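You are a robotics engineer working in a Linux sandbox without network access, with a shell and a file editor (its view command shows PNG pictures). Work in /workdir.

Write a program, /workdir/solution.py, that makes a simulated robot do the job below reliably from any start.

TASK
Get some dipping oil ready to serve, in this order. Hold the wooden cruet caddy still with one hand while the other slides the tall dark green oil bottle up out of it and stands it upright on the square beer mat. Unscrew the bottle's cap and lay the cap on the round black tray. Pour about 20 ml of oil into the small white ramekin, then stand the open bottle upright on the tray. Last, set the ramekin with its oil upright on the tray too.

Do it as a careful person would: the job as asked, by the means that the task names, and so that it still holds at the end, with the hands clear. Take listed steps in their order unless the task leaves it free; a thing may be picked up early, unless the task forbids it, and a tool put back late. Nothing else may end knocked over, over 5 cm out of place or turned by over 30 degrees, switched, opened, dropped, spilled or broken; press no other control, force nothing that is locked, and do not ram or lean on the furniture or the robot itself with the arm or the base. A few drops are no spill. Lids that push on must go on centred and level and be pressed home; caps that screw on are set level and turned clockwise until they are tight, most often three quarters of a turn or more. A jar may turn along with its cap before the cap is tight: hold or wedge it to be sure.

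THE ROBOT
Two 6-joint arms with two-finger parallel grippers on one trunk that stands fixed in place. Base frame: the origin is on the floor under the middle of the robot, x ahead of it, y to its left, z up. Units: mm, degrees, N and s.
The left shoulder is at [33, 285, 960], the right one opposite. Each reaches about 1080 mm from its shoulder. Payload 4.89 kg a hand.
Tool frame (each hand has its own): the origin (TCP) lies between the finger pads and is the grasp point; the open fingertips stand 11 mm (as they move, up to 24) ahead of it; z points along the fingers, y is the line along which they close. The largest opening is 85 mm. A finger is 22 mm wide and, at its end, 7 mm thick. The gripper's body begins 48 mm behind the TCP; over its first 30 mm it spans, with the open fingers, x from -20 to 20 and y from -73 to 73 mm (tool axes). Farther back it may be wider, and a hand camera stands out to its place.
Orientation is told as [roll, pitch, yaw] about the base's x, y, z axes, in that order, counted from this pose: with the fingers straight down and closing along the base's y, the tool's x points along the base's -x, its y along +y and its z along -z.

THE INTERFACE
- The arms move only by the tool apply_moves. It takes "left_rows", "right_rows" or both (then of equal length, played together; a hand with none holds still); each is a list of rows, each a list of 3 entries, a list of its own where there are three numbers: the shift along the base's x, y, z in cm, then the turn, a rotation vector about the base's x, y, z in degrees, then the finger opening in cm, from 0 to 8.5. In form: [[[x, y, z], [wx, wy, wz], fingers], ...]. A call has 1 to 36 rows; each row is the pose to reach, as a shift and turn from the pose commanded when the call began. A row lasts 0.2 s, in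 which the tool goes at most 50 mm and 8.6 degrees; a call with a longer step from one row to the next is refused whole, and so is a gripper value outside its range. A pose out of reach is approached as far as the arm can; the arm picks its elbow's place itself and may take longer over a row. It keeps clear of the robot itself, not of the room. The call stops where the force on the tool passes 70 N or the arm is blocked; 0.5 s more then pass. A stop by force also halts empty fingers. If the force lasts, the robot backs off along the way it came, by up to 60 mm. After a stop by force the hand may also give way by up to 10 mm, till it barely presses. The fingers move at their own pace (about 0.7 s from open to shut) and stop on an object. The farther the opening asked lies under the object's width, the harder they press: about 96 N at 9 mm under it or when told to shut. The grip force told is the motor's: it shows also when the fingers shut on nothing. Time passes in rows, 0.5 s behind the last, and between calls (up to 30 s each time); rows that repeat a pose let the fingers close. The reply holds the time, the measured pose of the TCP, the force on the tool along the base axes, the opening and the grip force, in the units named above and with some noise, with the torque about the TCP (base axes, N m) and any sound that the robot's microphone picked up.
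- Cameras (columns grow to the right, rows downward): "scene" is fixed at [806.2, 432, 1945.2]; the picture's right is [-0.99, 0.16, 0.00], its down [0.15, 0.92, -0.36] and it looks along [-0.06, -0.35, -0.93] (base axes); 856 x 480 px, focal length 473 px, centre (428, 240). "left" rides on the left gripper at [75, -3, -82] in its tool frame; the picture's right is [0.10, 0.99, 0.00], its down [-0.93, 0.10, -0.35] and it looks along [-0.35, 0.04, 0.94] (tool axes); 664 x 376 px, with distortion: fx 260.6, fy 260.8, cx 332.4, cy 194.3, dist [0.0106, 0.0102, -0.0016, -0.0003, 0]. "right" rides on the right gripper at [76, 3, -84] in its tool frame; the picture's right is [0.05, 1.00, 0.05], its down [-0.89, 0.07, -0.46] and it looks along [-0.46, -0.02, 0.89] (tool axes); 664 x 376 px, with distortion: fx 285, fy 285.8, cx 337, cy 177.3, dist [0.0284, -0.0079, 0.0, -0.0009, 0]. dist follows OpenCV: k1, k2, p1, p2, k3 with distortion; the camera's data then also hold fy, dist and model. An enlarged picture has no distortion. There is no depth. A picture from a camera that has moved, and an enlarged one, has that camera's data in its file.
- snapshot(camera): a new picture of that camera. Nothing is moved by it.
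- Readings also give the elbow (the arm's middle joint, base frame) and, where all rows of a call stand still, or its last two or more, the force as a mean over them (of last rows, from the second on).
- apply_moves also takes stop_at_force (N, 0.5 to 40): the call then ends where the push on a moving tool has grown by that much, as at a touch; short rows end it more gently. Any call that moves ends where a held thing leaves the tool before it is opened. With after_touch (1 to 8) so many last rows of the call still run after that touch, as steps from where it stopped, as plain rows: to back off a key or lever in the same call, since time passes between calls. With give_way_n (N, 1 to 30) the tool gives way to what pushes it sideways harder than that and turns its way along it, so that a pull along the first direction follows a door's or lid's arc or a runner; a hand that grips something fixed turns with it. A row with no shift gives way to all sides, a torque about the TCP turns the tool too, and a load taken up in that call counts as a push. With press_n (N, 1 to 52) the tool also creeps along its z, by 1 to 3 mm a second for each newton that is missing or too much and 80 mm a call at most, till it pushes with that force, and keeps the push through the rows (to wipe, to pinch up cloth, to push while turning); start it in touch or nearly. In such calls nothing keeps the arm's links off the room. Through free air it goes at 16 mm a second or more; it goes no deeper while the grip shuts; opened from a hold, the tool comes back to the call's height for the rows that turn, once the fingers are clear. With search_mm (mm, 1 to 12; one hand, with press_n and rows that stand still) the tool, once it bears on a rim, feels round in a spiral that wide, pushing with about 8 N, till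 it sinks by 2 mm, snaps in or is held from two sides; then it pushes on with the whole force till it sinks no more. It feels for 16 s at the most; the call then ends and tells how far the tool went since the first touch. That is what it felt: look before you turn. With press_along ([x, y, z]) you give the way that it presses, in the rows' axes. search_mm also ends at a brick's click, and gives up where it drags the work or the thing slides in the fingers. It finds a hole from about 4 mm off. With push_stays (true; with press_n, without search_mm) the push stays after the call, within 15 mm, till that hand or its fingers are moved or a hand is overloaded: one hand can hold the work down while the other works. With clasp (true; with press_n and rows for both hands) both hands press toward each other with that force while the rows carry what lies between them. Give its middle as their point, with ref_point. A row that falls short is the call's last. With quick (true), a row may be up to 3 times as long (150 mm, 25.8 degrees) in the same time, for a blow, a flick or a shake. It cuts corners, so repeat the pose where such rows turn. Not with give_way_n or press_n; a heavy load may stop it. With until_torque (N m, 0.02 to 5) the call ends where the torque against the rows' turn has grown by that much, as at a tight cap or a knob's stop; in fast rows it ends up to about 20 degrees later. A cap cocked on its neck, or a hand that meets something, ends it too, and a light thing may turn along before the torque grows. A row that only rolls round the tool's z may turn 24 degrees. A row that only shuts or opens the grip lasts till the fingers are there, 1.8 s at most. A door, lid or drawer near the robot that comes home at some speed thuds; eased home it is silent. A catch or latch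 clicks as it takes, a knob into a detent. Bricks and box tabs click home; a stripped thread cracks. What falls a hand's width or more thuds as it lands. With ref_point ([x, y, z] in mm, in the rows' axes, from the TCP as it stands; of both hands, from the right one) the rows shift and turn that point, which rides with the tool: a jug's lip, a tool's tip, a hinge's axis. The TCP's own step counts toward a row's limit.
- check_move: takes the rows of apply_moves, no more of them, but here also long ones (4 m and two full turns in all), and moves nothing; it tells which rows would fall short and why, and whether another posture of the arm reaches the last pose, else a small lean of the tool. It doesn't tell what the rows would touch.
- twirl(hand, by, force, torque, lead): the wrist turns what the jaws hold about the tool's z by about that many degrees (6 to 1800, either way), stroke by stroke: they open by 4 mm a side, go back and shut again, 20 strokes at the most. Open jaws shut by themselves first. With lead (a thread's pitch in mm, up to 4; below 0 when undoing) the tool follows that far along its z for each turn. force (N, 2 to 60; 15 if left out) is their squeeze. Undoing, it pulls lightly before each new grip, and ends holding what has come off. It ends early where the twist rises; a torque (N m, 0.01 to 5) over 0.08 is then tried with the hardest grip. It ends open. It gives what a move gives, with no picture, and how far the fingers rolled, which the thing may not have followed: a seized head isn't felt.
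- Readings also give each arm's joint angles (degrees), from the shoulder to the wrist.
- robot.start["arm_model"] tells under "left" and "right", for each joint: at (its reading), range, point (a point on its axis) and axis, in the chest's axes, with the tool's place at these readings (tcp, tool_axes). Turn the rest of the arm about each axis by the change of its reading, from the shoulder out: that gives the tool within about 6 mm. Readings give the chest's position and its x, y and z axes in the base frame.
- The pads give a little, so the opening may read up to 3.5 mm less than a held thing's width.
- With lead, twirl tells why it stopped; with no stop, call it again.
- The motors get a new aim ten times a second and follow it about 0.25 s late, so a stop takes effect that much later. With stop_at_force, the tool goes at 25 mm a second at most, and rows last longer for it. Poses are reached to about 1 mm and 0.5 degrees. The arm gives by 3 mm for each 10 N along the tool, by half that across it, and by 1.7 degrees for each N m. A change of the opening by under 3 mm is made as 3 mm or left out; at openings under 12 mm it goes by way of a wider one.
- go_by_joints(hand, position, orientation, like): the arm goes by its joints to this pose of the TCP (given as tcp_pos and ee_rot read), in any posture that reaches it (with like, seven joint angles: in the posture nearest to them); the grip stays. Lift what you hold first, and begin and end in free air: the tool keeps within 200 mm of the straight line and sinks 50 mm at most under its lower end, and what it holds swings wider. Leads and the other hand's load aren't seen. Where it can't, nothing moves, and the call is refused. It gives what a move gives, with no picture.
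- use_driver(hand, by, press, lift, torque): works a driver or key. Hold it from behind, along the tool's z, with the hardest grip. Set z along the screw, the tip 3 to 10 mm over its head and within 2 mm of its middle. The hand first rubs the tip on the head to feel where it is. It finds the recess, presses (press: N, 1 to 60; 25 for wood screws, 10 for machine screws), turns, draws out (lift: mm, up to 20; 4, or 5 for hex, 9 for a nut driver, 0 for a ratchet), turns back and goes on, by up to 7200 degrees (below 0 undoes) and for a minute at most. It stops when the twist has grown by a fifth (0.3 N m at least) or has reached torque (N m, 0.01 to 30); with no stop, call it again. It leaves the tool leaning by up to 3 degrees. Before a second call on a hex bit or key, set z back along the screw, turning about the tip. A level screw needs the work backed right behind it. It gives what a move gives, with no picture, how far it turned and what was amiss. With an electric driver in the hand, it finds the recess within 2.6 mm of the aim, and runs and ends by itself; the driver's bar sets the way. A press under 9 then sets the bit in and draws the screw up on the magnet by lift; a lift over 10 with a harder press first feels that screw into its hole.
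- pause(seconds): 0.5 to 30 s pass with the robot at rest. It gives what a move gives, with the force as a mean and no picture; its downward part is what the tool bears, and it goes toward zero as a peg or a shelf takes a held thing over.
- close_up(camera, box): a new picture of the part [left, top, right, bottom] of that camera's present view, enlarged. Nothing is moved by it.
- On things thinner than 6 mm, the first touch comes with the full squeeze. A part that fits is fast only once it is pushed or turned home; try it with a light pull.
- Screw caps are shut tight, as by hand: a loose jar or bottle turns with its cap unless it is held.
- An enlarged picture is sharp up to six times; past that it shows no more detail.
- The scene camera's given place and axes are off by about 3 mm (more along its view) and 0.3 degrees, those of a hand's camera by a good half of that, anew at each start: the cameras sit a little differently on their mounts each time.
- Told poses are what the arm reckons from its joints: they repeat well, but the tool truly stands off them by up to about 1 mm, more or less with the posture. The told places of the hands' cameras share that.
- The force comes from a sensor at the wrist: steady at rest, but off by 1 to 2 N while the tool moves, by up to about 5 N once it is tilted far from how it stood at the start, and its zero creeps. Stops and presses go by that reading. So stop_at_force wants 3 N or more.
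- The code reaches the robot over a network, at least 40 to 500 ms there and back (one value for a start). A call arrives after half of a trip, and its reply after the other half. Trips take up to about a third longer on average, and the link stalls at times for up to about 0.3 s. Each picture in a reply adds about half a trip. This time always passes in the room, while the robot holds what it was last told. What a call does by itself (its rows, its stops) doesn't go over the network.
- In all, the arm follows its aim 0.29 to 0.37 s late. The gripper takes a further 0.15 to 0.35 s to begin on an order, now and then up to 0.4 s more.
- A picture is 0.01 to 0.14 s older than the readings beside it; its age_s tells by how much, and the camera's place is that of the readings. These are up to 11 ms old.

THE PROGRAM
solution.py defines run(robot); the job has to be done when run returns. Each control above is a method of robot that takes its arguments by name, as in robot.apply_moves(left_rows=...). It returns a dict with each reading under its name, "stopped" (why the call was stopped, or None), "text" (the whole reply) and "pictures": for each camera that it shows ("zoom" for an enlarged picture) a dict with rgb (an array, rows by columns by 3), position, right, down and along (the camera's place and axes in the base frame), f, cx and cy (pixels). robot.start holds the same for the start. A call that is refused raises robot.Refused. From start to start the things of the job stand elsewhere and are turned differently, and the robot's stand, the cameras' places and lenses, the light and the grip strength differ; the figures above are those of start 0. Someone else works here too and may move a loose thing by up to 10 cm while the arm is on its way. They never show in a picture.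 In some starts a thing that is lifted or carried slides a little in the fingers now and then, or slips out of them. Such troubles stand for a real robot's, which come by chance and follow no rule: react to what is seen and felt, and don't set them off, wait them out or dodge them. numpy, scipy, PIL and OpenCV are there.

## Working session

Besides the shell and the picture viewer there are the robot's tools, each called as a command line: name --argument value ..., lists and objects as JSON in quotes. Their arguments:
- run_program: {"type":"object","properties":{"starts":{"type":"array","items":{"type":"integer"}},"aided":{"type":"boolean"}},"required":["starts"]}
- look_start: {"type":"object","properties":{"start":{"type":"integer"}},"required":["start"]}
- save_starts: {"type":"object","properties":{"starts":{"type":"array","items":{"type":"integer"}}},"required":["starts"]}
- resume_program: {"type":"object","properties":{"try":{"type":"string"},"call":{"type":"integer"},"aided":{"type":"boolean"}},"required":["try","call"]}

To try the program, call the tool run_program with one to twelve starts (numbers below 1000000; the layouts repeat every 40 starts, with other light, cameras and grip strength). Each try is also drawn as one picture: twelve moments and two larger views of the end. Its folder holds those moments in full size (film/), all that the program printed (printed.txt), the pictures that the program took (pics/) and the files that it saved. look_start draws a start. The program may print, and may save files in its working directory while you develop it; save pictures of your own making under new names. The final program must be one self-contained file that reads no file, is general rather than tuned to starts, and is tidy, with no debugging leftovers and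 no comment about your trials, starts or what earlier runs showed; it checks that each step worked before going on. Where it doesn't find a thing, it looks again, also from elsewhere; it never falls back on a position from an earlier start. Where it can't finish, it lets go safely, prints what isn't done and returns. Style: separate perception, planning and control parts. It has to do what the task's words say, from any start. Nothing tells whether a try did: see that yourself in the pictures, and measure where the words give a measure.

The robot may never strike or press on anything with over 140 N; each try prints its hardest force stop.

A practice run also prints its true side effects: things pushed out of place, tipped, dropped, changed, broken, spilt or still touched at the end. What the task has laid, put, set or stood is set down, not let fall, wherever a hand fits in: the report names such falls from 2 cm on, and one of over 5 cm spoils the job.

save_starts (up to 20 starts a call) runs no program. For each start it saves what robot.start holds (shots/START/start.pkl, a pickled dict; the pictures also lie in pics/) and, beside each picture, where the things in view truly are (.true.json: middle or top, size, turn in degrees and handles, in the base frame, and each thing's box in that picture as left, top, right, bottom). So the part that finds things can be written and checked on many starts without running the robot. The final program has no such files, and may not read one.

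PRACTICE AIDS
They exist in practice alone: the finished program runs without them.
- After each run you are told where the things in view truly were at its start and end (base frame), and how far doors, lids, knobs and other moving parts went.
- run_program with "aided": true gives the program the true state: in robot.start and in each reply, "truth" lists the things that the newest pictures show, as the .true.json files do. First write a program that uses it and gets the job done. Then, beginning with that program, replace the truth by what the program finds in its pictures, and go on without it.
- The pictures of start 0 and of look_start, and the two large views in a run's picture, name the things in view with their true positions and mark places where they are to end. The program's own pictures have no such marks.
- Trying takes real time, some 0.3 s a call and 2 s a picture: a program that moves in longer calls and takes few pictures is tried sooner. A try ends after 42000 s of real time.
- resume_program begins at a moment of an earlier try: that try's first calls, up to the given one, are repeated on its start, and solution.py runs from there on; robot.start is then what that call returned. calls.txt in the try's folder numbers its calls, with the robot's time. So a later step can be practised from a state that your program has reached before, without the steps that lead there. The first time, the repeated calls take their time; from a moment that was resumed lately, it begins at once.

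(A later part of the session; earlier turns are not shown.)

```bash
cd /workdir && cat parts/14_eyes.py parts/30_control.py
```

```text
ANYWHERE = np.diag([200.0, 200.0, 2.5]) ** 2     # the doubt about a thing of which only the height is known


def fuse(sightings):
    """The pose that best agrees with the sightings, turned like the first, and the doubt that is left."""
    weights = np.linalg.inv([sighting.doubt for sighting in sightings])
    doubt = np.linalg.inv(weights.sum(0))
    position = doubt @ sum(weight @ origin(sighting.pose) for weight, sighting in zip(weights, sightings))
    return frame(position, sightings[0].pose[:3, :3]), doubt


def agreeing(sightings):
    """The strongest group of sightings that agree within their doubts, the best one first."""
    def agree(a, b):
        gap = origin(a.pose) - origin(b.pose)
        return gap @ np.linalg.solve(a.doubt + b.doubt, gap) < 3.2 ** 2

    groups = [[other for other in ranked(sightings) if agree(one, other)] for one in sightings if one.camera]
    return max(groups, key=lambda group: sum(sighting.merit for sighting in group), default=[])


def table_points(footprints):
    """Points that lie on the table, given that its near edge is about square to the robot."""
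    nearest, ends = footprints[footprints[:, 0].argmin()], footprints[footprints[:, 1].argsort()[[0, -1]]]
    ends[:, 0] = np.minimum(ends[:, 0], nearest[0] + 0.14 * np.abs(ends[:, 1] - nearest[1]))
    return np.vstack([footprints, ends])


class Eyes:
    """Takes the pictures and keeps the world's poses up to date."""

    def __init__(self, robot, world):
        self.robot, self.world = robot, world
        self.lenses = {camera: View(camera, picture) for camera, picture in robot.start["pictures"].items()}
        self.scene_error = np.zeros(3)
        self.doubts = {}

    def corrected(self, view):
        if view.camera == "scene":
            view.pose = frame(-self.scene_error) @ view.pose
        return view

    def lens(self, camera):
        """A camera as it stands now, without a new picture."""
        view = copy(self.lenses[camera])
        if camera in HANDS:
            view.pose = self.world.tools[camera] @ self.world.arms[camera].mount
        return self.corrected(view)

    def snapshot(self, camera):
        return self.corrected(View(camera, self.robot.snapshot(camera=camera)["pictures"][camera]))

    def close_up(self, camera, points, margin):
        lens = self.lens(camera)
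        uv = lens.project(points)[0]
        margin = margin * lens.pixels_per_mm(points.mean(0))
        low = np.clip(uv.min(0) - margin, 0, lens.size - 24)
        high = np.clip(uv.max(0) + margin, low + 23, lens.size - 1)
        if np.any(high - low > 0.85 * lens.size):
            return self.snapshot(camera)
        reply = self.robot.close_up(camera=camera, box=[int(edge) for edge in (*low, *high)])
        return self.corrected(View(camera, reply["pictures"]["zoom"]))

    def screens(self, *without):
        """Balls of all that may hide a thing."""
        arms = [self.world.arm_balls(hand) + (0, 0, 0, 2.0) for hand in HANDS]
        return np.vstack(arms + [self.world.thing_balls(without) + (0, 0, 0, 1.0)])

    def outline(self, name):
        if name == "bottle":
            return bottle_outline(self.world.capped, 110.0 if self.world.bottle_in_caddy() else 0.0)
        return OUTLINES[name]

    def cameras_on(self, name):
        """The cameras that should have a thing in view, the best one first."""
        outline, pose, worth = self.outline(name), self.world.poses[name], {}
        screens, middle = self.screens(*self.world.parts(name)), transform(pose, outline.middle[None])[0]
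        for camera in HANDS if name == "bottle" else (*HANDS, "scene"):
            lens = self.lens(camera)
            _, uv, _, shows = outline.seen(lens, pose)
            share = np.sum(shows & (sample(lens.open_pixels(screens, middle), uv, 0) > 0.99)) / max(shows.sum(), 1)
            grazing = name in ("mat", "tray", "ramekin") and unit(lens.eye - middle)[2] < 0.22
            if share > IN_VIEW and lens.project(middle)[1] > 60.0 and not grazing:
                worth[camera] = share ** 2 / (600.0 + norm(lens.eye - middle))
        return sorted(worth, key=worth.get, reverse=True)

    def sighting(self, name, camera, reach):
        """A thing as a camera sees it, where it was or else up to reach from there; None if it does not."""
        outline, pose, screens = self.outline(name), self.world.poses[name], self.screens(*self.world.parts(name))
        view = self.close_up(camera, transform(pose, outline.points), reach + 15.0)
        poses, freedom = variants(name, pose)
        found = sight(view, outline, pose[None], 16.0, freedom + "z", screens)
        if found.merit < 0.5:
            elsewhere = sight(view, outline, poses, reach, freedom + "z", screens)
            if elsewhere.merit > found.merit + 0.1:
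                found = elsewhere
        return found if found.convincing else None

    def locate(self, name, reach=115.0, wanted=2):
        """Looks for a thing near where it was; returns the sightings that placed it."""
        before = self.world.poses[name]
        memory = Sighting(before, self.doubts.get(name, ANYWHERE) + 2.0 ** 2 * np.eye(3))
        sightings, group, seen = [memory], [], []
        for camera in self.cameras_on(name):
            if len(seen) < wanted:
                sightings += filter(None, [self.sighting(name, camera, reach)])
                group = agreeing(sightings)
                seen = [sighting for sighting in group if sighting.camera]
        if sum(sighting.merit for sighting in group) < 0.4:
            return []
        pose, self.doubts[name] = fuse(seen + [memory if len(group) > len(seen) else Sighting(before, ANYWHERE)])
        if name == "caddy" and pose[:3, 0] @ before[:3, 0] < 0:
            pose = pose @ turn(EZ, 180.0)
        self.world.set_pose(name, pose)
        return seen

    def scan(self, view, name):
        """Places anywhere on the table where a picture may show a thing, the likeliest first."""
        middle = np.array([TABLE_X.mean(), TABLE_Y.mean(), self.world.table_z])
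        poses, freedom = variants(name, frame(middle))
        if name == "tray":
            poses, freedom = np.array([nudge(poses[0], "s", [size]) for size in spread(14.0, 2.0)]), "xys"
        mask = view.open_pixels(self.screens(*self.world.poses), middle)
        fits = [refine(view, mask, OUTLINES[name], pose, freedom)
                for pose in search(view, OUTLINES[name], mask, poses, (np.ptp(TABLE_X) / 2, np.ptp(TABLE_Y) / 2), 6)]
        others = [self.world.footprint(other) for other in self.world.poses if other != name]
        return [fit.pose for fit in ranked(fits) if all(outside_hull(other, origin(fit.pose)) > 0 for other in others)]

    def discover(self, name, views):
        """Searches whole pictures for a thing and confirms it in close-ups; returns those sightings."""
        for view in views:
            for pose in self.scan(view, name):
                self.world.poses[name], self.doubts[name] = pose, np.diag([200.0, 200.0, 10.0]) ** 2
                group = self.locate(name, 30.0, 3)
                if sum(sighting.merit for sighting in group) > 0.55:
                    return group
        self.world.poses.pop(name, None)
        return []

    def discover_bottle(self):
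        """Finds the bottle in the caddy, and turns the caddy's frame so that the bottle stands at -x."""
        world = self.world
        world.poses["bottle"], self.doubts["bottle"] = frame(world.position("caddy") + CADDY_FLOOR * EZ), ANYWHERE
        if not (self.locate("bottle", 60.0) and world.bottle_in_caddy()):
            del world.poses["bottle"]
            return False
        if (world.position("bottle") - world.position("caddy")) @ world.poses["caddy"][:3, 0] > 0:
            world.poses["caddy"] = world.poses["caddy"] @ turn(EZ, 180.0)
        return True

    def chart(self, groups, views):
        """From the first sightings: the table, the scene camera's error and the other things."""
        world = self.world
        errors = []
        for name, group in groups.items():
            on_table = Sighting(frame((*world.position(name)[:2], world.table_z)), ANYWHERE * np.diag([1, 1, 0.1]))
            world.poses[name], self.doubts[name] = fuse(group + [on_table])
            errors += [origin(one.pose) - world.position(name) for one in group
                       if one.camera == "scene" and len(group) > 1 and name != "tray"]
        self.scene_error = np.median(errors, 0) if errors else np.zeros(3)
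        world.table = table_points(np.vstack([world.footprint(name) for name in groups]))
        world.middle = np.mean([world.position(name) for name in groups], 0)

        cells = grid(TABLE_X, TABLE_Y, [world.table_z])
        covered = cells[np.any([outside_hull(world.footprint(name), cells) < 0 for name in groups], 0)]
        balls = np.vstack([self.screens() + (0, 0, 0, 6.0), balls_at(covered, 12.0),
                           placed(world.poses["caddy"], balls_at(grid([-38, 38], [-12, 12], [310]), 30.0)),
                           placed(world.poses["caddy"], balls_at(grid([-40], [-42, 42], [76]), 28.0))])
        heights = clutter_heights([self.corrected(view) for view in views], world.table_z, covered, balls).ravel()
        world.clutter = balls_at(np.vstack([cells[heights > drop] + (heights[heights > drop, None] - drop) * EZ
                                            for drop in np.arange(0.0, CLUTTER_TOP, 20.0)]), GRAIN)


class OilGauge:
    """Reads the oil in the ramekin from how high it stands on the wall that faces a hand's camera."""

    FLOOR, FLOOR_RADIUS, FLARE = 8.0, 36.8, 0.09
    FILM = 2.0      # depth of a puddle that does not yet cover the floor
    HEIGHTS = np.arange(3.0, 36.0, 0.2)

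    def __init__(self, eyes, camera):
        self.eyes, self.camera, self.pose = eyes, camera, eyes.world.poses["ramekin"]
        self.framed = transform(self.pose, OUTLINES["ramekin"].points)

    def picture(self):
        """A new close-up and the mask of what shows in it, with the ramekin still in its place."""
        view = self.eyes.close_up(self.camera, self.framed, 12.0)
        mask = view.open_pixels(self.eyes.screens("ramekin") + (0, 0, 0, 4.0), origin(self.pose))
        found = refine(view, mask, OUTLINES["ramekin"], self.pose, "xyz")
        if found.match < 0.75 or norm(np.cross(origin(found.pose - self.pose), view.pose[:3, 2])) > 8.0:
            raise Failure("the ramekin is not where it was")
        self.pose = found.pose
        return view, mask

    def colours(self, view, mask, points):
        """Log colours at points inside the ramekin, masked where something hides them."""
        eye = view.eye - origin(self.pose)
        at_rim = points + (eye - points) * ((RAMEKIN_HEIGHT - points[..., 2:]) / (eye[2] - points[..., 2:]))
        uv = view.project(points + origin(self.pose))[0]
        hidden = (norm(at_rim[..., :2]) > 38.5) | (sample(mask, uv, 0) < 0.99)
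        return [np.ma.array(channel, mask=hidden) for channel in np.moveaxis(sample(view.log_colour(blur=0.8), uv), -1, 0)]

    def volume(self, level):
        depth = level - self.FLOOR
        return np.pi * (self.FLOOR_RADIUS + self.FLARE * depth / 2) ** 2 * depth / 1000.0

    def read(self):
        """Millilitres in the ramekin: the level is the sharp edge at which the wall's yellow ends."""
        view, mask = self.picture()
        radii = self.FLOOR_RADIUS + self.FLARE * (self.HEIGHTS - self.FLOOR)
        around = heading(azimuth(origin(self.pose) - view.eye) + np.arange(-45.0, 45.0, 0.5))
        _, green, blue = self.colours(view, mask, radii[:, None, None] * around + self.HEIGHTS[:, None, None] * EZ)
        white = np.ma.median((green - blue)[self.HEIGHTS > 22.0])
        yellow = (np.ma.median(green - blue, 1) - white).filled(0.0)
        level = self.HEIGHTS[np.argmin(yellow > max(0.12, 0.35 * yellow[:10].mean()))]
        if level > self.FLOOR + 1.0:
            level = step_position(self.HEIGHTS, np.gradient(blue, axis=0).mean(1).filled(0.0), level)

        floor = grid(spread(36.0, 1.5), spread(36.0, 1.5), [self.FLOOR])
        _, green, blue = self.colours(view, mask, floor[norm(floor[:, :2]) < self.FLOOR_RADIUS - 3.0])
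        wet = np.sum((green - blue).filled(0.0) > white + 0.24) / max(green.count(), 1)
        return max(wet * self.volume(self.FLOOR + self.FILM), self.volume(level))


def step_position(places, slope, near):
    """The middle of the steepest rise near a place."""
    slope = np.convolve(slope, np.hanning(11), "same") * (np.abs(places - near) < 2.5)
    top = np.maximum(slope - 0.6 * slope.max(), 0)
    return places @ top / top.sum() if top.any() else near


# =============================================================================
# Control
# =============================================================================

MAX_ROWS, OPEN = 36, 85.0


def eased(waypoints, step, step_angle):
    """Poses along the legs between waypoints that start and end each leg slowly."""
    poses = []
    for leg in zip(waypoints[:-1], waypoints[1:]):
        fine, at = line(leg, step / 4, step_angle / 4), 0
        while at < len(fine) - 1:
            at += min(4, 1 + at, (len(fine) - at) // 2)
            poses.append(fine[at])
    return np.array(poses)


class Hands:
    """Moves the hands and keeps the world's picture of them up to date."""

    def __init__(self, robot, world):
        self.robot, self.world, self.reply = robot, world, robot.start
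        self.fingers = {hand: OPEN for hand in HANDS}
        self.grips = {}     # hand -> grip, from its way in until it has drawn back

    def call(self, control, **arguments):
        self.reply = getattr(self.robot, control)(**arguments)
        self.world.update(self.reply)
        for hand, (name, _) in list(self.world.held.items()):
            if self.world.openings[hand] < max(0.35 * self.grips[hand].width, self.fingers[hand] + 1.0):
                self.world.drop(hand)
                raise Failure(f"the {name} slipped out of the {hand} hand")
        return self.reply["stopped"]

    def play(self, hand, poses, **options):
        """Sends a hand through poses, one to a row; returns why it stopped early, if it did."""
        for first in range(0, len(poses), MAX_ROWS):
            here, part = self.world.tools[hand], np.asarray(poses[first:first + MAX_ROWS])
            rows = [[(shift / 10).tolist(), spin.tolist(), self.fingers[hand] / 10]
                    for shift, spin in zip(origin(part) - origin(here), turn_between(here, part))]
            stopped = self.call("apply_moves", **{hand + "_rows": rows}, **options)
            if stopped:
                return stopped
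        return None

    def follow(self, hand, poses, **options):
        stopped = self.play(hand, poses, **options)
        here = self.world.tools[hand]
        if norm(origin(here) - origin(poses[-1])) > 6.0 or norm(turn_between(here, poses[-1])) > 3.5:
            raise Failure(f"the {hand} hand did not arrive ({stopped or 'it fell short'})")

    def trace(self, hand, path, step=10.0, rest=0, **options):
        """Follows a path closely, from where the hand is, and rests at its end for some rows."""
        fine = line([self.world.tools[hand], *path], step / 8, 0.5)
        self.follow(hand, [*fine[::-8][::-1], *[fine[-1]] * rest], **options)

    def travel(self, hand, goal, opening=None):
        """Takes a hand to a pose by a clear way."""
        world = self.world
        gear = world.gear(hand)
        if opening is not None:
            self.fingers[hand] = min(opening, self.fingers[hand])
            gear = np.vstack([gear, gripper_balls(opening)]) if opening > world.openings[hand] else gripper_balls(opening)
        space = Space(world, hand, others=world.arm_balls(OTHER[hand]))
        poses = eased(Router(space, world.tools[hand], goal, gear).find(), *((32.0, 6.0) if hand in world.held else (44.0, 7.5)))
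        self.follow(hand, poses)
        if opening is not None and opening > self.fingers[hand]:
            self.set_fingers(hand, opening)

    def set_fingers(self, hand, opening):
        self.fingers[hand] = opening
        self.play(hand, [self.world.tools[hand]] * 2)

    def reach_in(self, stance, force):
        self.grips[stance.hand] = stance.grip
        self.trace(stance.hand, stance.way_in[::6], 5.0, stop_at_force=force)

    def close(self, hand):
        grip = self.grips[hand]
        self.set_fingers(hand, 0.0)
        if not -4.5 < self.world.openings[hand] - grip.width < 4.0:
            raise Failure(f"the {hand} hand missed the {grip.thing}")
        self.hold(hand)

    def hold(self, hand):
        self.world.held[hand] = self.grips[hand].thing, self.grips[hand].pose
        self.world.update(self.reply)

    def lower(self, hand, drop):
        """Lowers a load that is expected to land after drop until it is felt to."""
        floor, last = origin(self.world.tools[hand])[2] - drop, np.inf
        for _ in range(4):
            left = origin(self.world.tools[hand])[2] - floor
            heights = np.r_[np.arange(left - 4.0, 8.0, -4.0), np.arange(min(left - 1.5, 8.0), -20.0, -1.5)]
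            if not self.play(hand, slide(EZ, heights - left) @ self.world.tools[hand], stop_at_force=4.0):
                break
            left = origin(self.world.tools[hand])[2] - floor
            if left < 6.0 or last - left < 2.0:
                return
            last = left
        raise Failure(f"the {self.grips[hand].thing} did not land")

    def release(self, hand):
        """Opens the fingers and draws the hand straight back."""
        grip = self.grips.pop(hand)
        self.world.held.pop(hand, None)
        self.set_fingers(hand, grip.opening)
        self.trace(hand, [self.world.tools[hand] @ slide(EZ, -grip.reach)], 14.0)

    def unscrew(self, hand):
        """Turns the cap between the fingers until it comes off; tells whether it did."""
        for _ in range(3):
            self.call("twirl", hand=hand, by=-900.0, force=30.0, torque=2.5, lead=-3.0)
            holding = self.world.openings[hand] < CAP_GRIP.width + 1.5
            self.fingers[hand] = CAP_GRIP.width + (-5.0 if holding else 8.0)
            if holding:
                return self.world.openings[hand] > CAP_GRIP.width - 4.5
        return False
```

```bash
cd /workdir && cat parts/20_plan.py
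```

```text
# =============================================================================
# Planning
# =============================================================================

FAR = 45.0                  # clearances are not told apart beyond this
LEAST_CLEARANCE, ROUTE_CLEARANCE, ARM_GAP, LINK_PADDING = 2.0, 22.0, 16.0, 6.0
ROOM_START, ROOM_HALF_WIDTH = 350.0, 700.0     # ahead of the robot the arms stay this near the work
MAX_JOINT_STEP = 30.0
LIFT = 36.0


def joint_steps(angles):
    return np.abs(np.diff(angles, axis=-2, prepend=angles[..., :1, :])).max(-1)


class Space:
    """The room as one arm has to move in it; others are the balls of the other arm."""

    def __init__(self, world, hand, without=(), others=None):
        if others is None:
            others = world.arm_balls(OTHER[hand]) if OTHER[hand] in world.held else NO_BALLS
        load = world.held.get(hand, ())[:1]
        balls = np.vstack([world.thing_balls((*without, *load)), world.clutter, others + (0, 0, 0, ARM_GAP)])
        fine = balls[:, 3] <= GRAIN
        self.fine, self.coarse = cKDTree(balls[fine, :3]), balls[~fine]
        self.world, self.hand, self.arm = world, hand, world.arms[hand]

    def distance(self, balls):
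        """The gap between each of the balls and the nearest obstacle on the table."""
        points, radii = balls[..., :3].reshape(-1, 3), balls[..., 3].ravel()
        gaps = self.fine.query(points, distance_upper_bound=FAR + 55.0)[0] - GRAIN
        for first in range(0, len(points) if len(self.coarse) else 0, 4000):
            part = slice(first, first + 4000)
            gaps[part] = np.minimum(gaps[part], (cdist(points[part], self.coarse[:, :3]) - self.coarse[:, 3]).min(1))
        return np.minimum(gaps - radii, FAR).reshape(balls.shape[:-1])

    def sweep(self, poses, gear):
        """The balls of the arm and its gear at tool poses."""
        return np.concatenate([self.arm.posture(poses)[1] + (0, 0, 0, LINK_PADDING), placed(poses, gear)], -2)

    def clearance(self, poses, gear):
        balls = self.sweep(poses, gear)
        x, y, z, radius = np.moveaxis(balls, -1, 0)
        inside = np.minimum(z - self.world.table_z - 3.0, ROOM_HALF_WIDTH - np.abs(y - self.world.middle[1]))
        return np.minimum(self.distance(balls), np.maximum(inside, ROOM_START - x) - radius).min(-1)

    def leeway(self, paths):
        """The least leeway of the joints along paths (..., N, 4, 4); below zero where they jump."""
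        angles = self.arm.posture(paths)[0]
        return np.where(joint_steps(angles) < MAX_JOINT_STEP, self.arm.leeway(angles), -1.0).min(-1)

    def rate(self, paths, gear, merits=0.0):
        """Adds to the merits of paths (K, N, 4, 4) for room and ease; -inf if they cannot be followed."""
        leeway = self.leeway(paths)
        merits = np.where(leeway > 0, merits + np.interp(leeway, (0, 12, 45), (0, 9, 15)), -np.inf)
        alive = np.isfinite(merits)
        if alive.any():
            room = self.clearance(paths[alive], gear).min(-1)
            merits[alive] += np.where(room > LEAST_CLEARANCE, np.interp(room, (0, 12, FAR), (0, 24, 36)), -np.inf)
        return merits


class Router:
    """Finds a clear way between two tool poses; a load never leans more than it does at the ends."""

    def __init__(self, space, start, goal, gear):
        self.space, self.ends, self.gear = space, np.array([start, goal]), gear
        self.end_room = space.clearance(self.ends, gear) - 2.5
        self.end_leeway = min(space.leeway(self.ends[:, None]).min() - 1.0, 0.0)
        self.chance = np.random.default_rng(0)

    def advance(self, a, b):
        """The poses of the straight way from a to b as far as it is clear, and whether all of it is."""
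        path = line([a, b], 12.0, 3.5)
        angles = self.space.arm.posture(path)[0]
        good = (self.space.arm.leeway(angles) > self.end_leeway) & (joint_steps(angles) < MAX_JOINT_STEP)
        apart = norm(origin(path)[:, None] - origin(self.ends))
        needed = np.minimum((self.end_room + 0.12 * apart).min(-1), ROUTE_CLEARANCE)
        for first in range(0, len(path), 12):
            part = slice(first, first + 12)
            good[part] &= self.space.clearance(path[part], self.gear) >= needed[part]
            if not good[part].all():
                return path[:max(good.argmin() - 1, 1)], False
        return path, True

    def grow(self, tree, target):
        """Extends a tree, a list of (pose, parent), toward a pose; returns the new branch and whether it got there."""
        marks = np.array([0 * EZ, -200.0 * EZ, 100.0 * EX])
        gaps = norm(transform(np.array([pose for pose, _ in tree]), marks) - transform(target, marks)).sum(-1)
        node = tree[gaps.argmin()]
        path, arrived = self.advance(node[0], target)
        if len(path) > 1:
            node = (path[-1], node)
            tree.append(node)
        branch = []
        while node:
            branch.append(node[0])
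            node = node[1]
        return branch, arrived

    def straighten(self, way):
        for _ in range(3):
            fine, way = line(way[::-1], 50.0, 15.0), [way[-1]]
            while len(fine) > 1:
                reached = next((i for i in range(len(fine) - 1, 1, -1) if self.advance(fine[0], fine[i])[1]), 1)
                way, fine = way + [fine[reached]], fine[reached:]
        return np.array(way[::-1])

    def find(self):
        """Waypoints, from random trees that grow from both ends, ever wider and higher."""
        if self.advance(*self.ends)[1]:
            return self.ends
        trees = [[(end, None)] for end in self.ends]
        for count in range(1500):
            scatter, height = min(70.0 + 0.5 * count, 200.0), min(40.0 + 2.0 * count, 480.0)
            via = blend(*self.ends, self.chance.uniform(-0.25, 1.25, 1).clip(0, 1))[0]
            shift = (*self.chance.normal(0, scatter, 2) * self.chance.uniform(0.1, 1.2), self.chance.uniform(0, height))
            spin = self.chance.normal(0, scatter / 7 if count % 5 else scatter / 2)
            via = frame(origin(via) + shift, (turn(EZ, spin) @ via)[:3, :3])
            first, _ = self.grow(trees[count % 2], via)
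            second, joined = self.grow(trees[1 - count % 2], first[0])
            if joined:
                way = first[::-1] + second[1:]
                return self.straighten(way[::-1] if count % 2 else way)
        raise Failure(f"the {self.space.hand} hand finds no clear way")


@dataclass
class Grip:
    """A way to hold a thing: the tool's pose in the thing's frame, and the fingers open and shut."""
    thing: str
    pose: np.ndarray
    opening: float
    width: float
    reach: float = 65.0     # length of the straight way in

    @property
    def gear(self):
        return np.vstack([gripper_balls(self.width), placed(inverse(self.pose), SOLIDS[self.thing])])


def pinch(point, yaw, pitch, depth):
    """The tool pose that has a point between its pads, depth ahead of the TCP."""
    return frame(point) @ tool_axes(yaw, pitch) @ slide(EZ, -depth)


NECK_GRIPS = [Grip("bottle", pinch(height * EZ, 0, pitch, 8), 46.0, 22.0)
              for height, pitch in product((238, 255, 270), (20, 30))]
BODY_GRIPS = [Grip("bottle", pinch(120 * EZ, 0, 25, 3), 85.0, 54.0, 75.0)]
RIM_GRIPS = [Grip("ramekin", pinch((0, 42.0 * side, RAMEKIN_HEIGHT - 8), 0, pitch, 14), 32.0, 8.0, 50.0)
             for side, pitch in product((1, -1), (44, 55, 72))]
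CAP_GRIP = Grip("cap", pinch(CAP_HEIGHT * EZ, 0, 90, 4), 54.0, 28.0, 50.0)
GRIPS = {"bottle": NECK_GRIPS[2:4] + BODY_GRIPS, "ramekin": RIM_GRIPS, "cap": [CAP_GRIP]}
POST_GRIPS = [Grip("caddy", pinch((0, 80.0 * side, height), yaw, pitch, 13), 34.0, 2 * ROD_RADIUS, 55.0)
              for side, height, pitch, yaw in product((1, -1), (125, 170, 220), (20, 38), range(0, 360, 10))]
WALL_GRIPS = [Grip("caddy", pinch(point, azimuth(way * along), pitch, 15), 27.0, CADDY_BOARD, 45.0)
              for point, along in zip(*resample(rectangle(*(CADDY_HALF - CADDY_BOARD / 2), CADDY_WALL - 7), 22.0))
              for way, pitch in product((1, -1), (36, 48, 65))]


@dataclass
class Stance:
    """How a hand takes a thing or sets it down: the path begins at the grip and lifts the thing clear."""
    merit: float
    hand: str
    grip: Grip
    path: np.ndarray

    @property
    def way_in(self):
        return way_in(self.path[0], self.grip.reach)

    @property
    def place(self):
        return self.path[0] @ inverse(self.grip.pose)

    def moved(self, change):
        return replace(self, path=change @ self.path)

    def sweep(self, space):
        return np.vstack([*space.sweep(self.way_in[::2], gripper_balls(self.grip.opening)),
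                          *space.sweep(line(self.path, 30.0, 8.0), self.grip.gear)])


def way_in(poses, reach):
    return poses[..., None, :, :] @ slide(EZ, np.linspace(-reach, 0.0, 7))


def best(options, wanted):
    """The option with the highest merit."""
    choice = max(options, key=lambda option: option.merit, default=None)
    if choice is None:
        raise Failure("no way was found to " + wanted)
    return choice


def ranked(options):
    return sorted(options, key=lambda option: -option.merit)


def stances(space, grip, positions, step=10.0):
    """All ways to hold a round thing that stands upright at one of the positions."""
    poses = (frame(np.reshape(positions, (-1, 1, 3))) @ turn(EZ, np.arange(-150.0, 150.1, step)) @ grip.pose)
    poses = poses.reshape(-1, 4, 4)
    poses = poses[space.leeway(poses[:, None]) > 0]
    lifts = slide(EZ, (0.0, LIFT)) @ poses[:, None]
    merits = space.rate(lifts[:, 1:], grip.gear, space.rate(way_in(poses, grip.reach)[:, ::2], gripper_balls(grip.opening)))
    return [Stance(merit / 2, space.hand, grip, lift) for merit, lift in zip(merits, lifts) if np.isfinite(merit)]


def favour_direct(space, start, ends):
    """The stances, with less merit for those that the load cannot be carried straight to."""
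    paths = np.array([blend(start, end.path[-1], np.linspace(0.1, 0.9, 9)) for end in ends])
    blocked = np.isinf(space.rate(paths, ends[0].grip.gear + (0, 0, 0, 16.0))) if ends else []
    return [replace(end, merit=end.merit - 10.0 * detour) for end, detour in zip(ends, blocked)]


def carrying(world, hand, grips, positions):
    """Ways to take a thing from where it is with a grip that can also set it down at one of the positions."""
    name = grips[0].thing
    space, options = Space(world, hand, [name]), []
    for grip in grips:
        takes = ranked(stances(space, grip, world.position(name), 5.0))
        ends = favour_direct(space, takes[0].path[-1], stances(space, grip, positions, 25.0)) if takes else []
        if ends:
            end = max(stance.merit for stance in ends)
            options += [replace(take, merit=min(take.merit, end) + 0.2 * take.merit) for take in takes]
    return options


def extractions(world, hand):
    """Ways to draw the bottle out of the caddy: straight up, or leaning to pass under the handle."""
    space, foot = Space(world, hand, ["bottle"]), world.position("bottle")
    through = world.poses["caddy"][:3, 0]
    yaws, options = np.arange(-120.0, 120.1, 5.0), []
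    for grip in NECK_GRIPS:
        ends = mat_stances(space, grip)
        poses = upright(foot, yaws) @ grip.pose
        merits = space.rate(way_in(poses, grip.reach), gripper_balls(grip.opening))
        alive = np.isfinite(merits) & bool(ends)
        free_part = SOLIDS["bottle"][SOLIDS["bottle"][:, 2] > 130.0]
        gear = np.vstack([gripper_balls(grip.width), placed(inverse(grip.pose), free_part)])
        for lean, away in ((0, -heading(yaws[alive])), (0, -through), (13, through), (18, through)):
            tip = frame(foot + 8.0 * EZ) @ turn(np.cross(EZ, through), lean) @ frame(-foot)
            rise = line([np.eye(4), tip, slide(EZ, 98.0) @ tip]) @ poses[alive, None]
            leave = frame(np.linspace(10.0, 90.0, 9)[:, None] * away[..., None, :]) @ rise[:, -1:]
            rated = space.rate(leave, grip.gear, space.rate(rise, gear, merits[alive]))
            options += [Stance((merit + max(end.merit for end in ends)) / 4 - 0.3 * lean, hand, grip, path)
                        for merit, path in zip(rated, np.concatenate([rise, leave], 1)) if np.isfinite(merit)]
    return options


def caddy_holds(world, hand, grips, others=NO_BALLS):
    """Ways to pinch the caddy with grips of one kind, clear of the others, balls of the other arm."""
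    poses = world.poses["caddy"] @ np.array([grip.pose for grip in grips])
    merits = Space(world, hand, others=NO_BALLS).rate(way_in(poses, grips[0].reach)[:, ::2], gripper_balls(grips[0].opening))
    merits = Space(world, hand, ["caddy"], others).rate(poses[:, None], gripper_balls(grips[0].width), merits)
    return [Stance(merit / 2, hand, grip, pose[None])
            for merit, grip, pose in zip(merits, grips, poses) if np.isfinite(merit)]


def steadying_holds(world):
    """The holds on the caddy that leave the other hand a way to bring the bottle to the mat."""
    options = []
    for hand in HANDS:
        space, tried = Space(world, hand, ["bottle"]), []
        for take in ranked(extractions(world, hand)):
            wrist = origin(take.path[0] @ slide(EZ, -200.0))
            if len(tried) < 4 and all(norm(wrist - other) > 45.0 for other in tried):
                tried.append(wrist)
                end = best(mat_stances(space, take.grip), "reach the mat")
                sweep = np.vstack([take.sweep(space), end.sweep(space)])
                options += [replace(hold, merit=(hold.merit + 3 * take.merit) / 4 - 4.0 * (hand == tray_hand(world)))
                            for hold in caddy_holds(world, OTHER[hand], POST_GRIPS, sweep)
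                            or caddy_holds(world, OTHER[hand], WALL_GRIPS, sweep)]
    return options


def caddy_slides(world, goal, gap=14.0):
    """Ways to slide the caddy to a pose, held by its wall, that keep a gap from the other things."""
    track = blend(world.poses["caddy"], goal, np.linspace(0.0, 1.0, 7))
    border = transform(track, resample(FOOTPRINTS["caddy"], 8.0)[0])
    gaps = np.min([outside_hull(world.footprint(name), border) for name in ("mat", "tray", "ramekin")]
                  + [cKDTree(world.clutter[:, :2]).query(border[..., :2])[0]], (0, 2))
    if gaps.min() < min(gaps[0] - 1.0, gap) or outside_hull(world.table, origin(goal)) > -45.0:
        return []
    options = []
    for hand in HANDS:
        space = Space(world, hand, ["caddy", *world.riders("caddy")])
        for hold in ranked(caddy_holds(world, hand, WALL_GRIPS))[:40]:
            path = track @ hold.grip.pose
            merit = space.rate(path[None], gripper_balls(hold.grip.opening), hold.merit)[0]
            if np.isfinite(merit) and space.leeway(way_in(path[-1], hold.grip.reach)) > 0:
                options.append(replace(hold, merit=merit, path=path))
    return options


def plan_caddy_place(world):
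    """The least turn and shift of the caddy that brings it and the bottle within reach of both hands."""
    caddy = world.poses["caddy"]
    nearer = azimuth(world.arms[OTHER[tray_hand(world)]].base - origin(caddy))
    shifts = [0 * EX] + [length * heading(nearer + aside) for length, aside in product((35, 70, 105, 140), (-70, -35, 0, 35))]
    for shift, angle in sorted(product(shifts, spread(75.0, 15.0)), key=lambda move: norm(move[0]) + 0.6 * abs(move[1])):
        goal = frame(shift) @ caddy @ turn(EZ, angle)
        if caddy_slides(world, goal) and any(hold.merit > 36.0 for hold in steadying_holds(world.imagine("caddy", goal))):
            return goal
    raise Failure("no way was found to hold the caddy and draw out the bottle")


def plan_caddy_return(world, home):
    """The pose nearest to its first one that the caddy can be slid to."""
    for goal in blend(home, world.poses["caddy"], np.linspace(0.0, 0.3, 7)):
        if caddy_slides(world, goal, 6.0):
            return goal
    raise Failure("no way was found to slide the caddy back")


def vacant(world, name, positions, gap, support=None):
    """The positions at which a thing would keep a gap from the other things."""
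    radius, keep = norm(FOOTPRINTS[name]).max(), np.ones(len(positions), bool)
    for other in set(world.poses) - {name, support}:
        keep &= outside_hull(world.footprint(other), positions) > radius + gap
    return positions[keep & (cKDTree(world.clutter[:, :2]).query(positions[:, :2])[0] > radius + gap)]


def mat_spots(world):
    return world.position("mat") + np.vstack([MAT_THICKNESS * EZ, ring(13.0, MAT_THICKNESS, 7)[0]])


def mat_stances(space, grip):
    """Ways to stand the bottle on the mat, off its middle only for the sake of reach."""
    spots = mat_spots(space.world)
    return stances(space, grip, spots[:1], 5.0) or stances(space, grip, spots[1:], 5.0)


def tray_room(world, name):
    """How far from the tray's middle a thing may be, standing on its flat floor."""
    return TRAY_RADIUS * norm(world.poses["tray"][:3, 0]) - norm(FOOTPRINTS[name]).max() - 16.0


def tray_spots(world, name):
    room = tray_room(world, name) - 22.0
    positions = np.vstack([ring(room, TRAY_FLOOR, 18)[0], ring(room / 2, TRAY_FLOOR, 7)[0]]) + world.position("tray")
    return vacant(world, name, positions, 22.0, "tray")


def table_spots(world, name):
    """The free places on the table that both arms reach most easily."""
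    positions = grid(TABLE_X[::4], TABLE_Y[::4], [world.table_z])
    positions = positions[outside_hull(world.table, positions) < -norm(FOOTPRINTS[name]).max()]
    positions = vacant(world, name, positions, 18.0)
    stretch = np.max([norm(positions - arm.base) for arm in world.arms.values()], 0)
    return positions[np.argsort(stretch)[:60:2]]


def tray_hand(world):
    return min(HANDS, key=lambda hand: norm(world.position("tray") - world.arms[hand].base))


def ramekin_prospect(world):
    """The merit of the best way to get the ramekin onto the tray, straight or by passing it on."""
    spots, grips = tray_spots(world, "ramekin")[::2], RIM_GRIPS[::3]
    merits = [way.merit for hand in HANDS for way in carrying(world, hand, grips, spots)]
    space = Space(world, tray_hand(world), ["ramekin"])
    return max(merits or [end.merit - 10.0 for grip in grips for end in stances(space, grip, spots, 25.0)], default=-100.0)


def plan_tray_place(world, hand, grip):
    """Where to set a thing on the tray so that there is still a way to set down the ramekin."""
    space, options = Space(world, hand), []
    ends = favour_direct(space, world.tools[hand], stances(space, grip, tray_spots(world, grip.thing), 12.0))
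    for end in ranked(replace(end, merit=end.merit - 0.01 * norm(origin(end.path[0] - world.tools[hand]))) for end in ends):
        if grip.thing == "ramekin":
            return end
        if len(options) < 6 and all(norm(origin(end.place - other.place)) > 70.0 for other in options):
            options.append(replace(end, merit=end.merit + ramekin_prospect(world.imagine(grip.thing, end.place))))
    return best(options, f"set the {grip.thing} on the tray")


def plan_relay(world, hand, grip, next_hand, grips):
    """Where to set a thing down on the table for the next hand to take it with one of the grips."""
    options = []
    giver, taker = Space(world, hand), Space(world, next_hand, [grip.thing], NO_BALLS)
    for spot in table_spots(world, grip.thing):
        takes = [take.merit for other in grips for take in stances(taker, other, spot, 20.0)]
        options += [Stance(min(give.merit, max(takes)) + 0.2 * give.merit, hand, grip, give.path)
                    for give in stances(giver, grip, spot) if takes]
    return best(options, f"pass on the {grip.thing}")


def plan_resting_place(world, hand, grip):
    """Where a thing is most easily set down, on the table or the tray."""
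    space, spots = Space(world, hand), np.vstack([table_spots(world, grip.thing), tray_spots(world, grip.thing)])
    return best(favour_direct(space, world.tools[hand], stances(space, grip, spots, 15.0)), f"set down the {grip.thing}")


def over_cap(bottle, yaw):
    """The tool pose(s) that grip the cap of a bottle."""
    return bottle @ upright((CAP_TOP - CAP_HEIGHT) * EZ, yaw - yaw_of(bottle)) @ CAP_GRIP.pose


def cap_stances(space, bottle):
    """Ways to take hold of the cap with room for the wrist to go round."""
    poses = over_cap(bottle, np.arange(-180.0, 180.0, 10.0))
    pose = poses[np.abs(space.arm.posture(poses)[0][:, 5]).argmin()]
    gear = np.vstack(placed(turn(EZ, np.arange(0.0, 360.0, 45.0)), gripper_balls(CAP_GRIP.opening)))
    merit = space.rate(way_in(pose, CAP_GRIP.reach)[None, ::6], gear)[0]
    return [Stance(merit, space.hand, CAP_GRIP, way_in(pose, LIFT)[::-6])] if np.isfinite(merit) else []


def plan_unscrewing(world, hand, grip):
    """Where to hold the bottle, just over the table, for the other hand to reach its cap from above."""
    holder, opener = Space(world, hand), Space(world, OTHER[hand], ["bottle"], NO_BALLS)
    spots = grid(TABLE_X[::4], TABLE_Y[::4], [world.table_z + 30.0])
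    stretch = norm((spots - opener.arm.base)[:, :2])
    spots = vacant(world, "bottle", spots[(stretch > 600.0) & (stretch < 800.0)], 15.0, "mat")
    costs = 0.15 * np.maximum(outside_hull(world.table, spots) + 20.0, 0) + 0.02 * norm(spots - holder.arm.base)
    options = []
    for index in np.argsort(costs):
        if len(options) < 10 and cap_stances(opener, frame(spots[index])):
            poses = upright(spots[index], np.arange(-120.0, 120.1, 10.0)) @ grip.pose
            merits = holder.rate(poses[:, None], grip.gear) - costs[index]
            if np.isfinite(merits.max()):
                pose = poses[merits.argmax()]
                beside = Space(world, OTHER[hand], ["bottle"], holder.sweep(pose, gripper_balls(grip.width)))
                options += [Stance(merits.max() + stance.merit, hand, grip, pose[None])
                            for stance in cap_stances(beside, frame(spots[index]))]
    return best(options, "bring the cap within reach")


POUR_TILTS = np.arange(40.0, 105.0, 4.0)


@dataclass
class Pouring:
    """A way to pour: the tool keeps a yaw and a pitch, and rolls to one side."""
    merit: float
    hand: str
    yaw: float
    pitch: float
    side: int

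    def poses(self, world, tilts):
        """Tool poses that lean the bottle by these angles with its mouth low over the ramekin."""
        bottle = inverse(world.held[self.hand][1])
        rolls = self.side * np.arange(0.0, 171.0, 2.0)
        leans = angle_between((tool_axes(self.yaw, self.pitch, rolls) @ bottle)[:, :3, 2], EZ)
        tools = tool_axes(self.yaw, self.pitch, np.interp(tilts, leans, rolls))
        along = (tools @ bottle)[..., :3, 2]
        rise, run = along[..., 2], norm(along[..., :2])
        height = np.maximum(RAMEKIN_HEIGHT + 32.0, TRAY_RIM + 10.0 + 27.0 * run + BOTTLE_HEIGHT * rise)
        mouth = world.position("ramekin") + height[..., None] * EZ - 9.0 * unit(along * (1, 1, 0))
        return frame(mouth - origin(tools @ bottle) - BOTTLE_HEIGHT * along) @ tools


def viewpoints(space, target, distances, elevations, width):
    """Tool poses from which the hand's camera has a clear sight of a target, with their merits."""
    distance, elevation, yaw = grid(distances, elevations, np.arange(-170.0, 180.0, 10.0)).T
    eyes = target + distance[:, None] * -tool_axes(yaw, elevation)[:, :3, 2]
    axes = tool_axes(yaw, elevation + 10.0)
    poses = frame(eyes - origin(axes @ space.arm.mount)) @ axes
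    merits = space.rate(poses[:, None], gripper_balls(85.0), np.where(origin(poses)[:, 0] > ROOM_START, 0.0, -np.inf))
    alive, share = np.isfinite(merits), np.linspace(0.03, 0.9, 30)
    rays = balls_at(target + share[:, None] * (eyes[alive, None] - target), width * (1 - share))
    merits[alive] += np.where(space.distance(rays).min(-1) > 0, -0.04 * distance[alive], -np.inf)
    return poses, merits


def plan_watch(world, pouring):
    """The pose, with its merit, from which the free hand best sees the oil rise in the ramekin."""
    poses = pouring.poses(world, POUR_TILTS[::2])
    sweep = Space(world, pouring.hand).sweep(poses, world.gear(pouring.hand))
    target = world.position("ramekin") + 8.0 * EZ
    watcher = OTHER[pouring.hand]
    sight_space = Space(world, watcher, ["ramekin", "bottle"], np.vstack(sweep[5:8]))
    views, merits = viewpoints(sight_space, target, (240, 330, 440, 580, 740), (40, 48, 56), 26.0)
    merits = Space(world, watcher, ["bottle"], np.vstack(sweep)).rate(views[:, None], gripper_balls(85.0), merits)
    body = origin(poses[6] @ inverse(world.held[pouring.hand][1])) - target
    merits += 0.3 * np.minimum(np.abs(wrap(azimuth(origin(views) - target) - azimuth(body))), 70.0)
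    return views[merits.argmax()], merits.max()


def pourings(world, hand):
    """The best few ways to pour that the other hand can watch."""
    ways = [Pouring(0.0, hand, *way) for way in product(range(-130, 131, 10), (25, 35, 45, 55), (1, -1))]
    paths = np.array([way.poses(world, POUR_TILTS) for way in ways])
    merits, options = Space(world, hand, ["ramekin"]).rate(paths, world.gear(hand)), []
    for index in np.argsort(-merits)[:np.isfinite(merits).sum()]:
        way = ways[index]
        if sum(np.isfinite(option.merit) for option in options) < 5 and not any(
                way.side == other.side and abs(way.yaw - other.yaw) < 15 for other in options):
            way.merit = merits[index] + 0.4 * plan_watch(world, way)[1]
            options.append(way)
    return [way for way in options if np.isfinite(way.merit)]


def plan_lookout(world, hand, others):
    """A pose back from the table, out of the other arm's way, from which the hand overlooks the work."""
    side = -world.arms[hand].sign
    positions = grid((420, 500), world.middle[1] + side * np.arange(140.0, 600.0, 60.0),
                     world.table_z + np.array([480.0, 600.0]))
    poses = frame(positions) @ tool_axes(azimuth(world.middle + 100.0 * EX - positions), 62.0)
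    usual = np.array([500.0, 0.6 * world.middle[1] + side * 330.0, world.table_z + 480.0])
    merits = 8.0 * (norm(positions - origin(world.tools[hand])) < 10.0) - 0.03 * norm(positions - usual)
    merits = Space(world, hand, others=others + (0, 0, 0, 25.0)).rate(poses[:, None], gripper_balls(85.0), merits)
    if not np.isfinite(merits.max()):
        raise Failure(f"the {hand} hand finds no place to wait")
    return poses[merits.argmax()]
```

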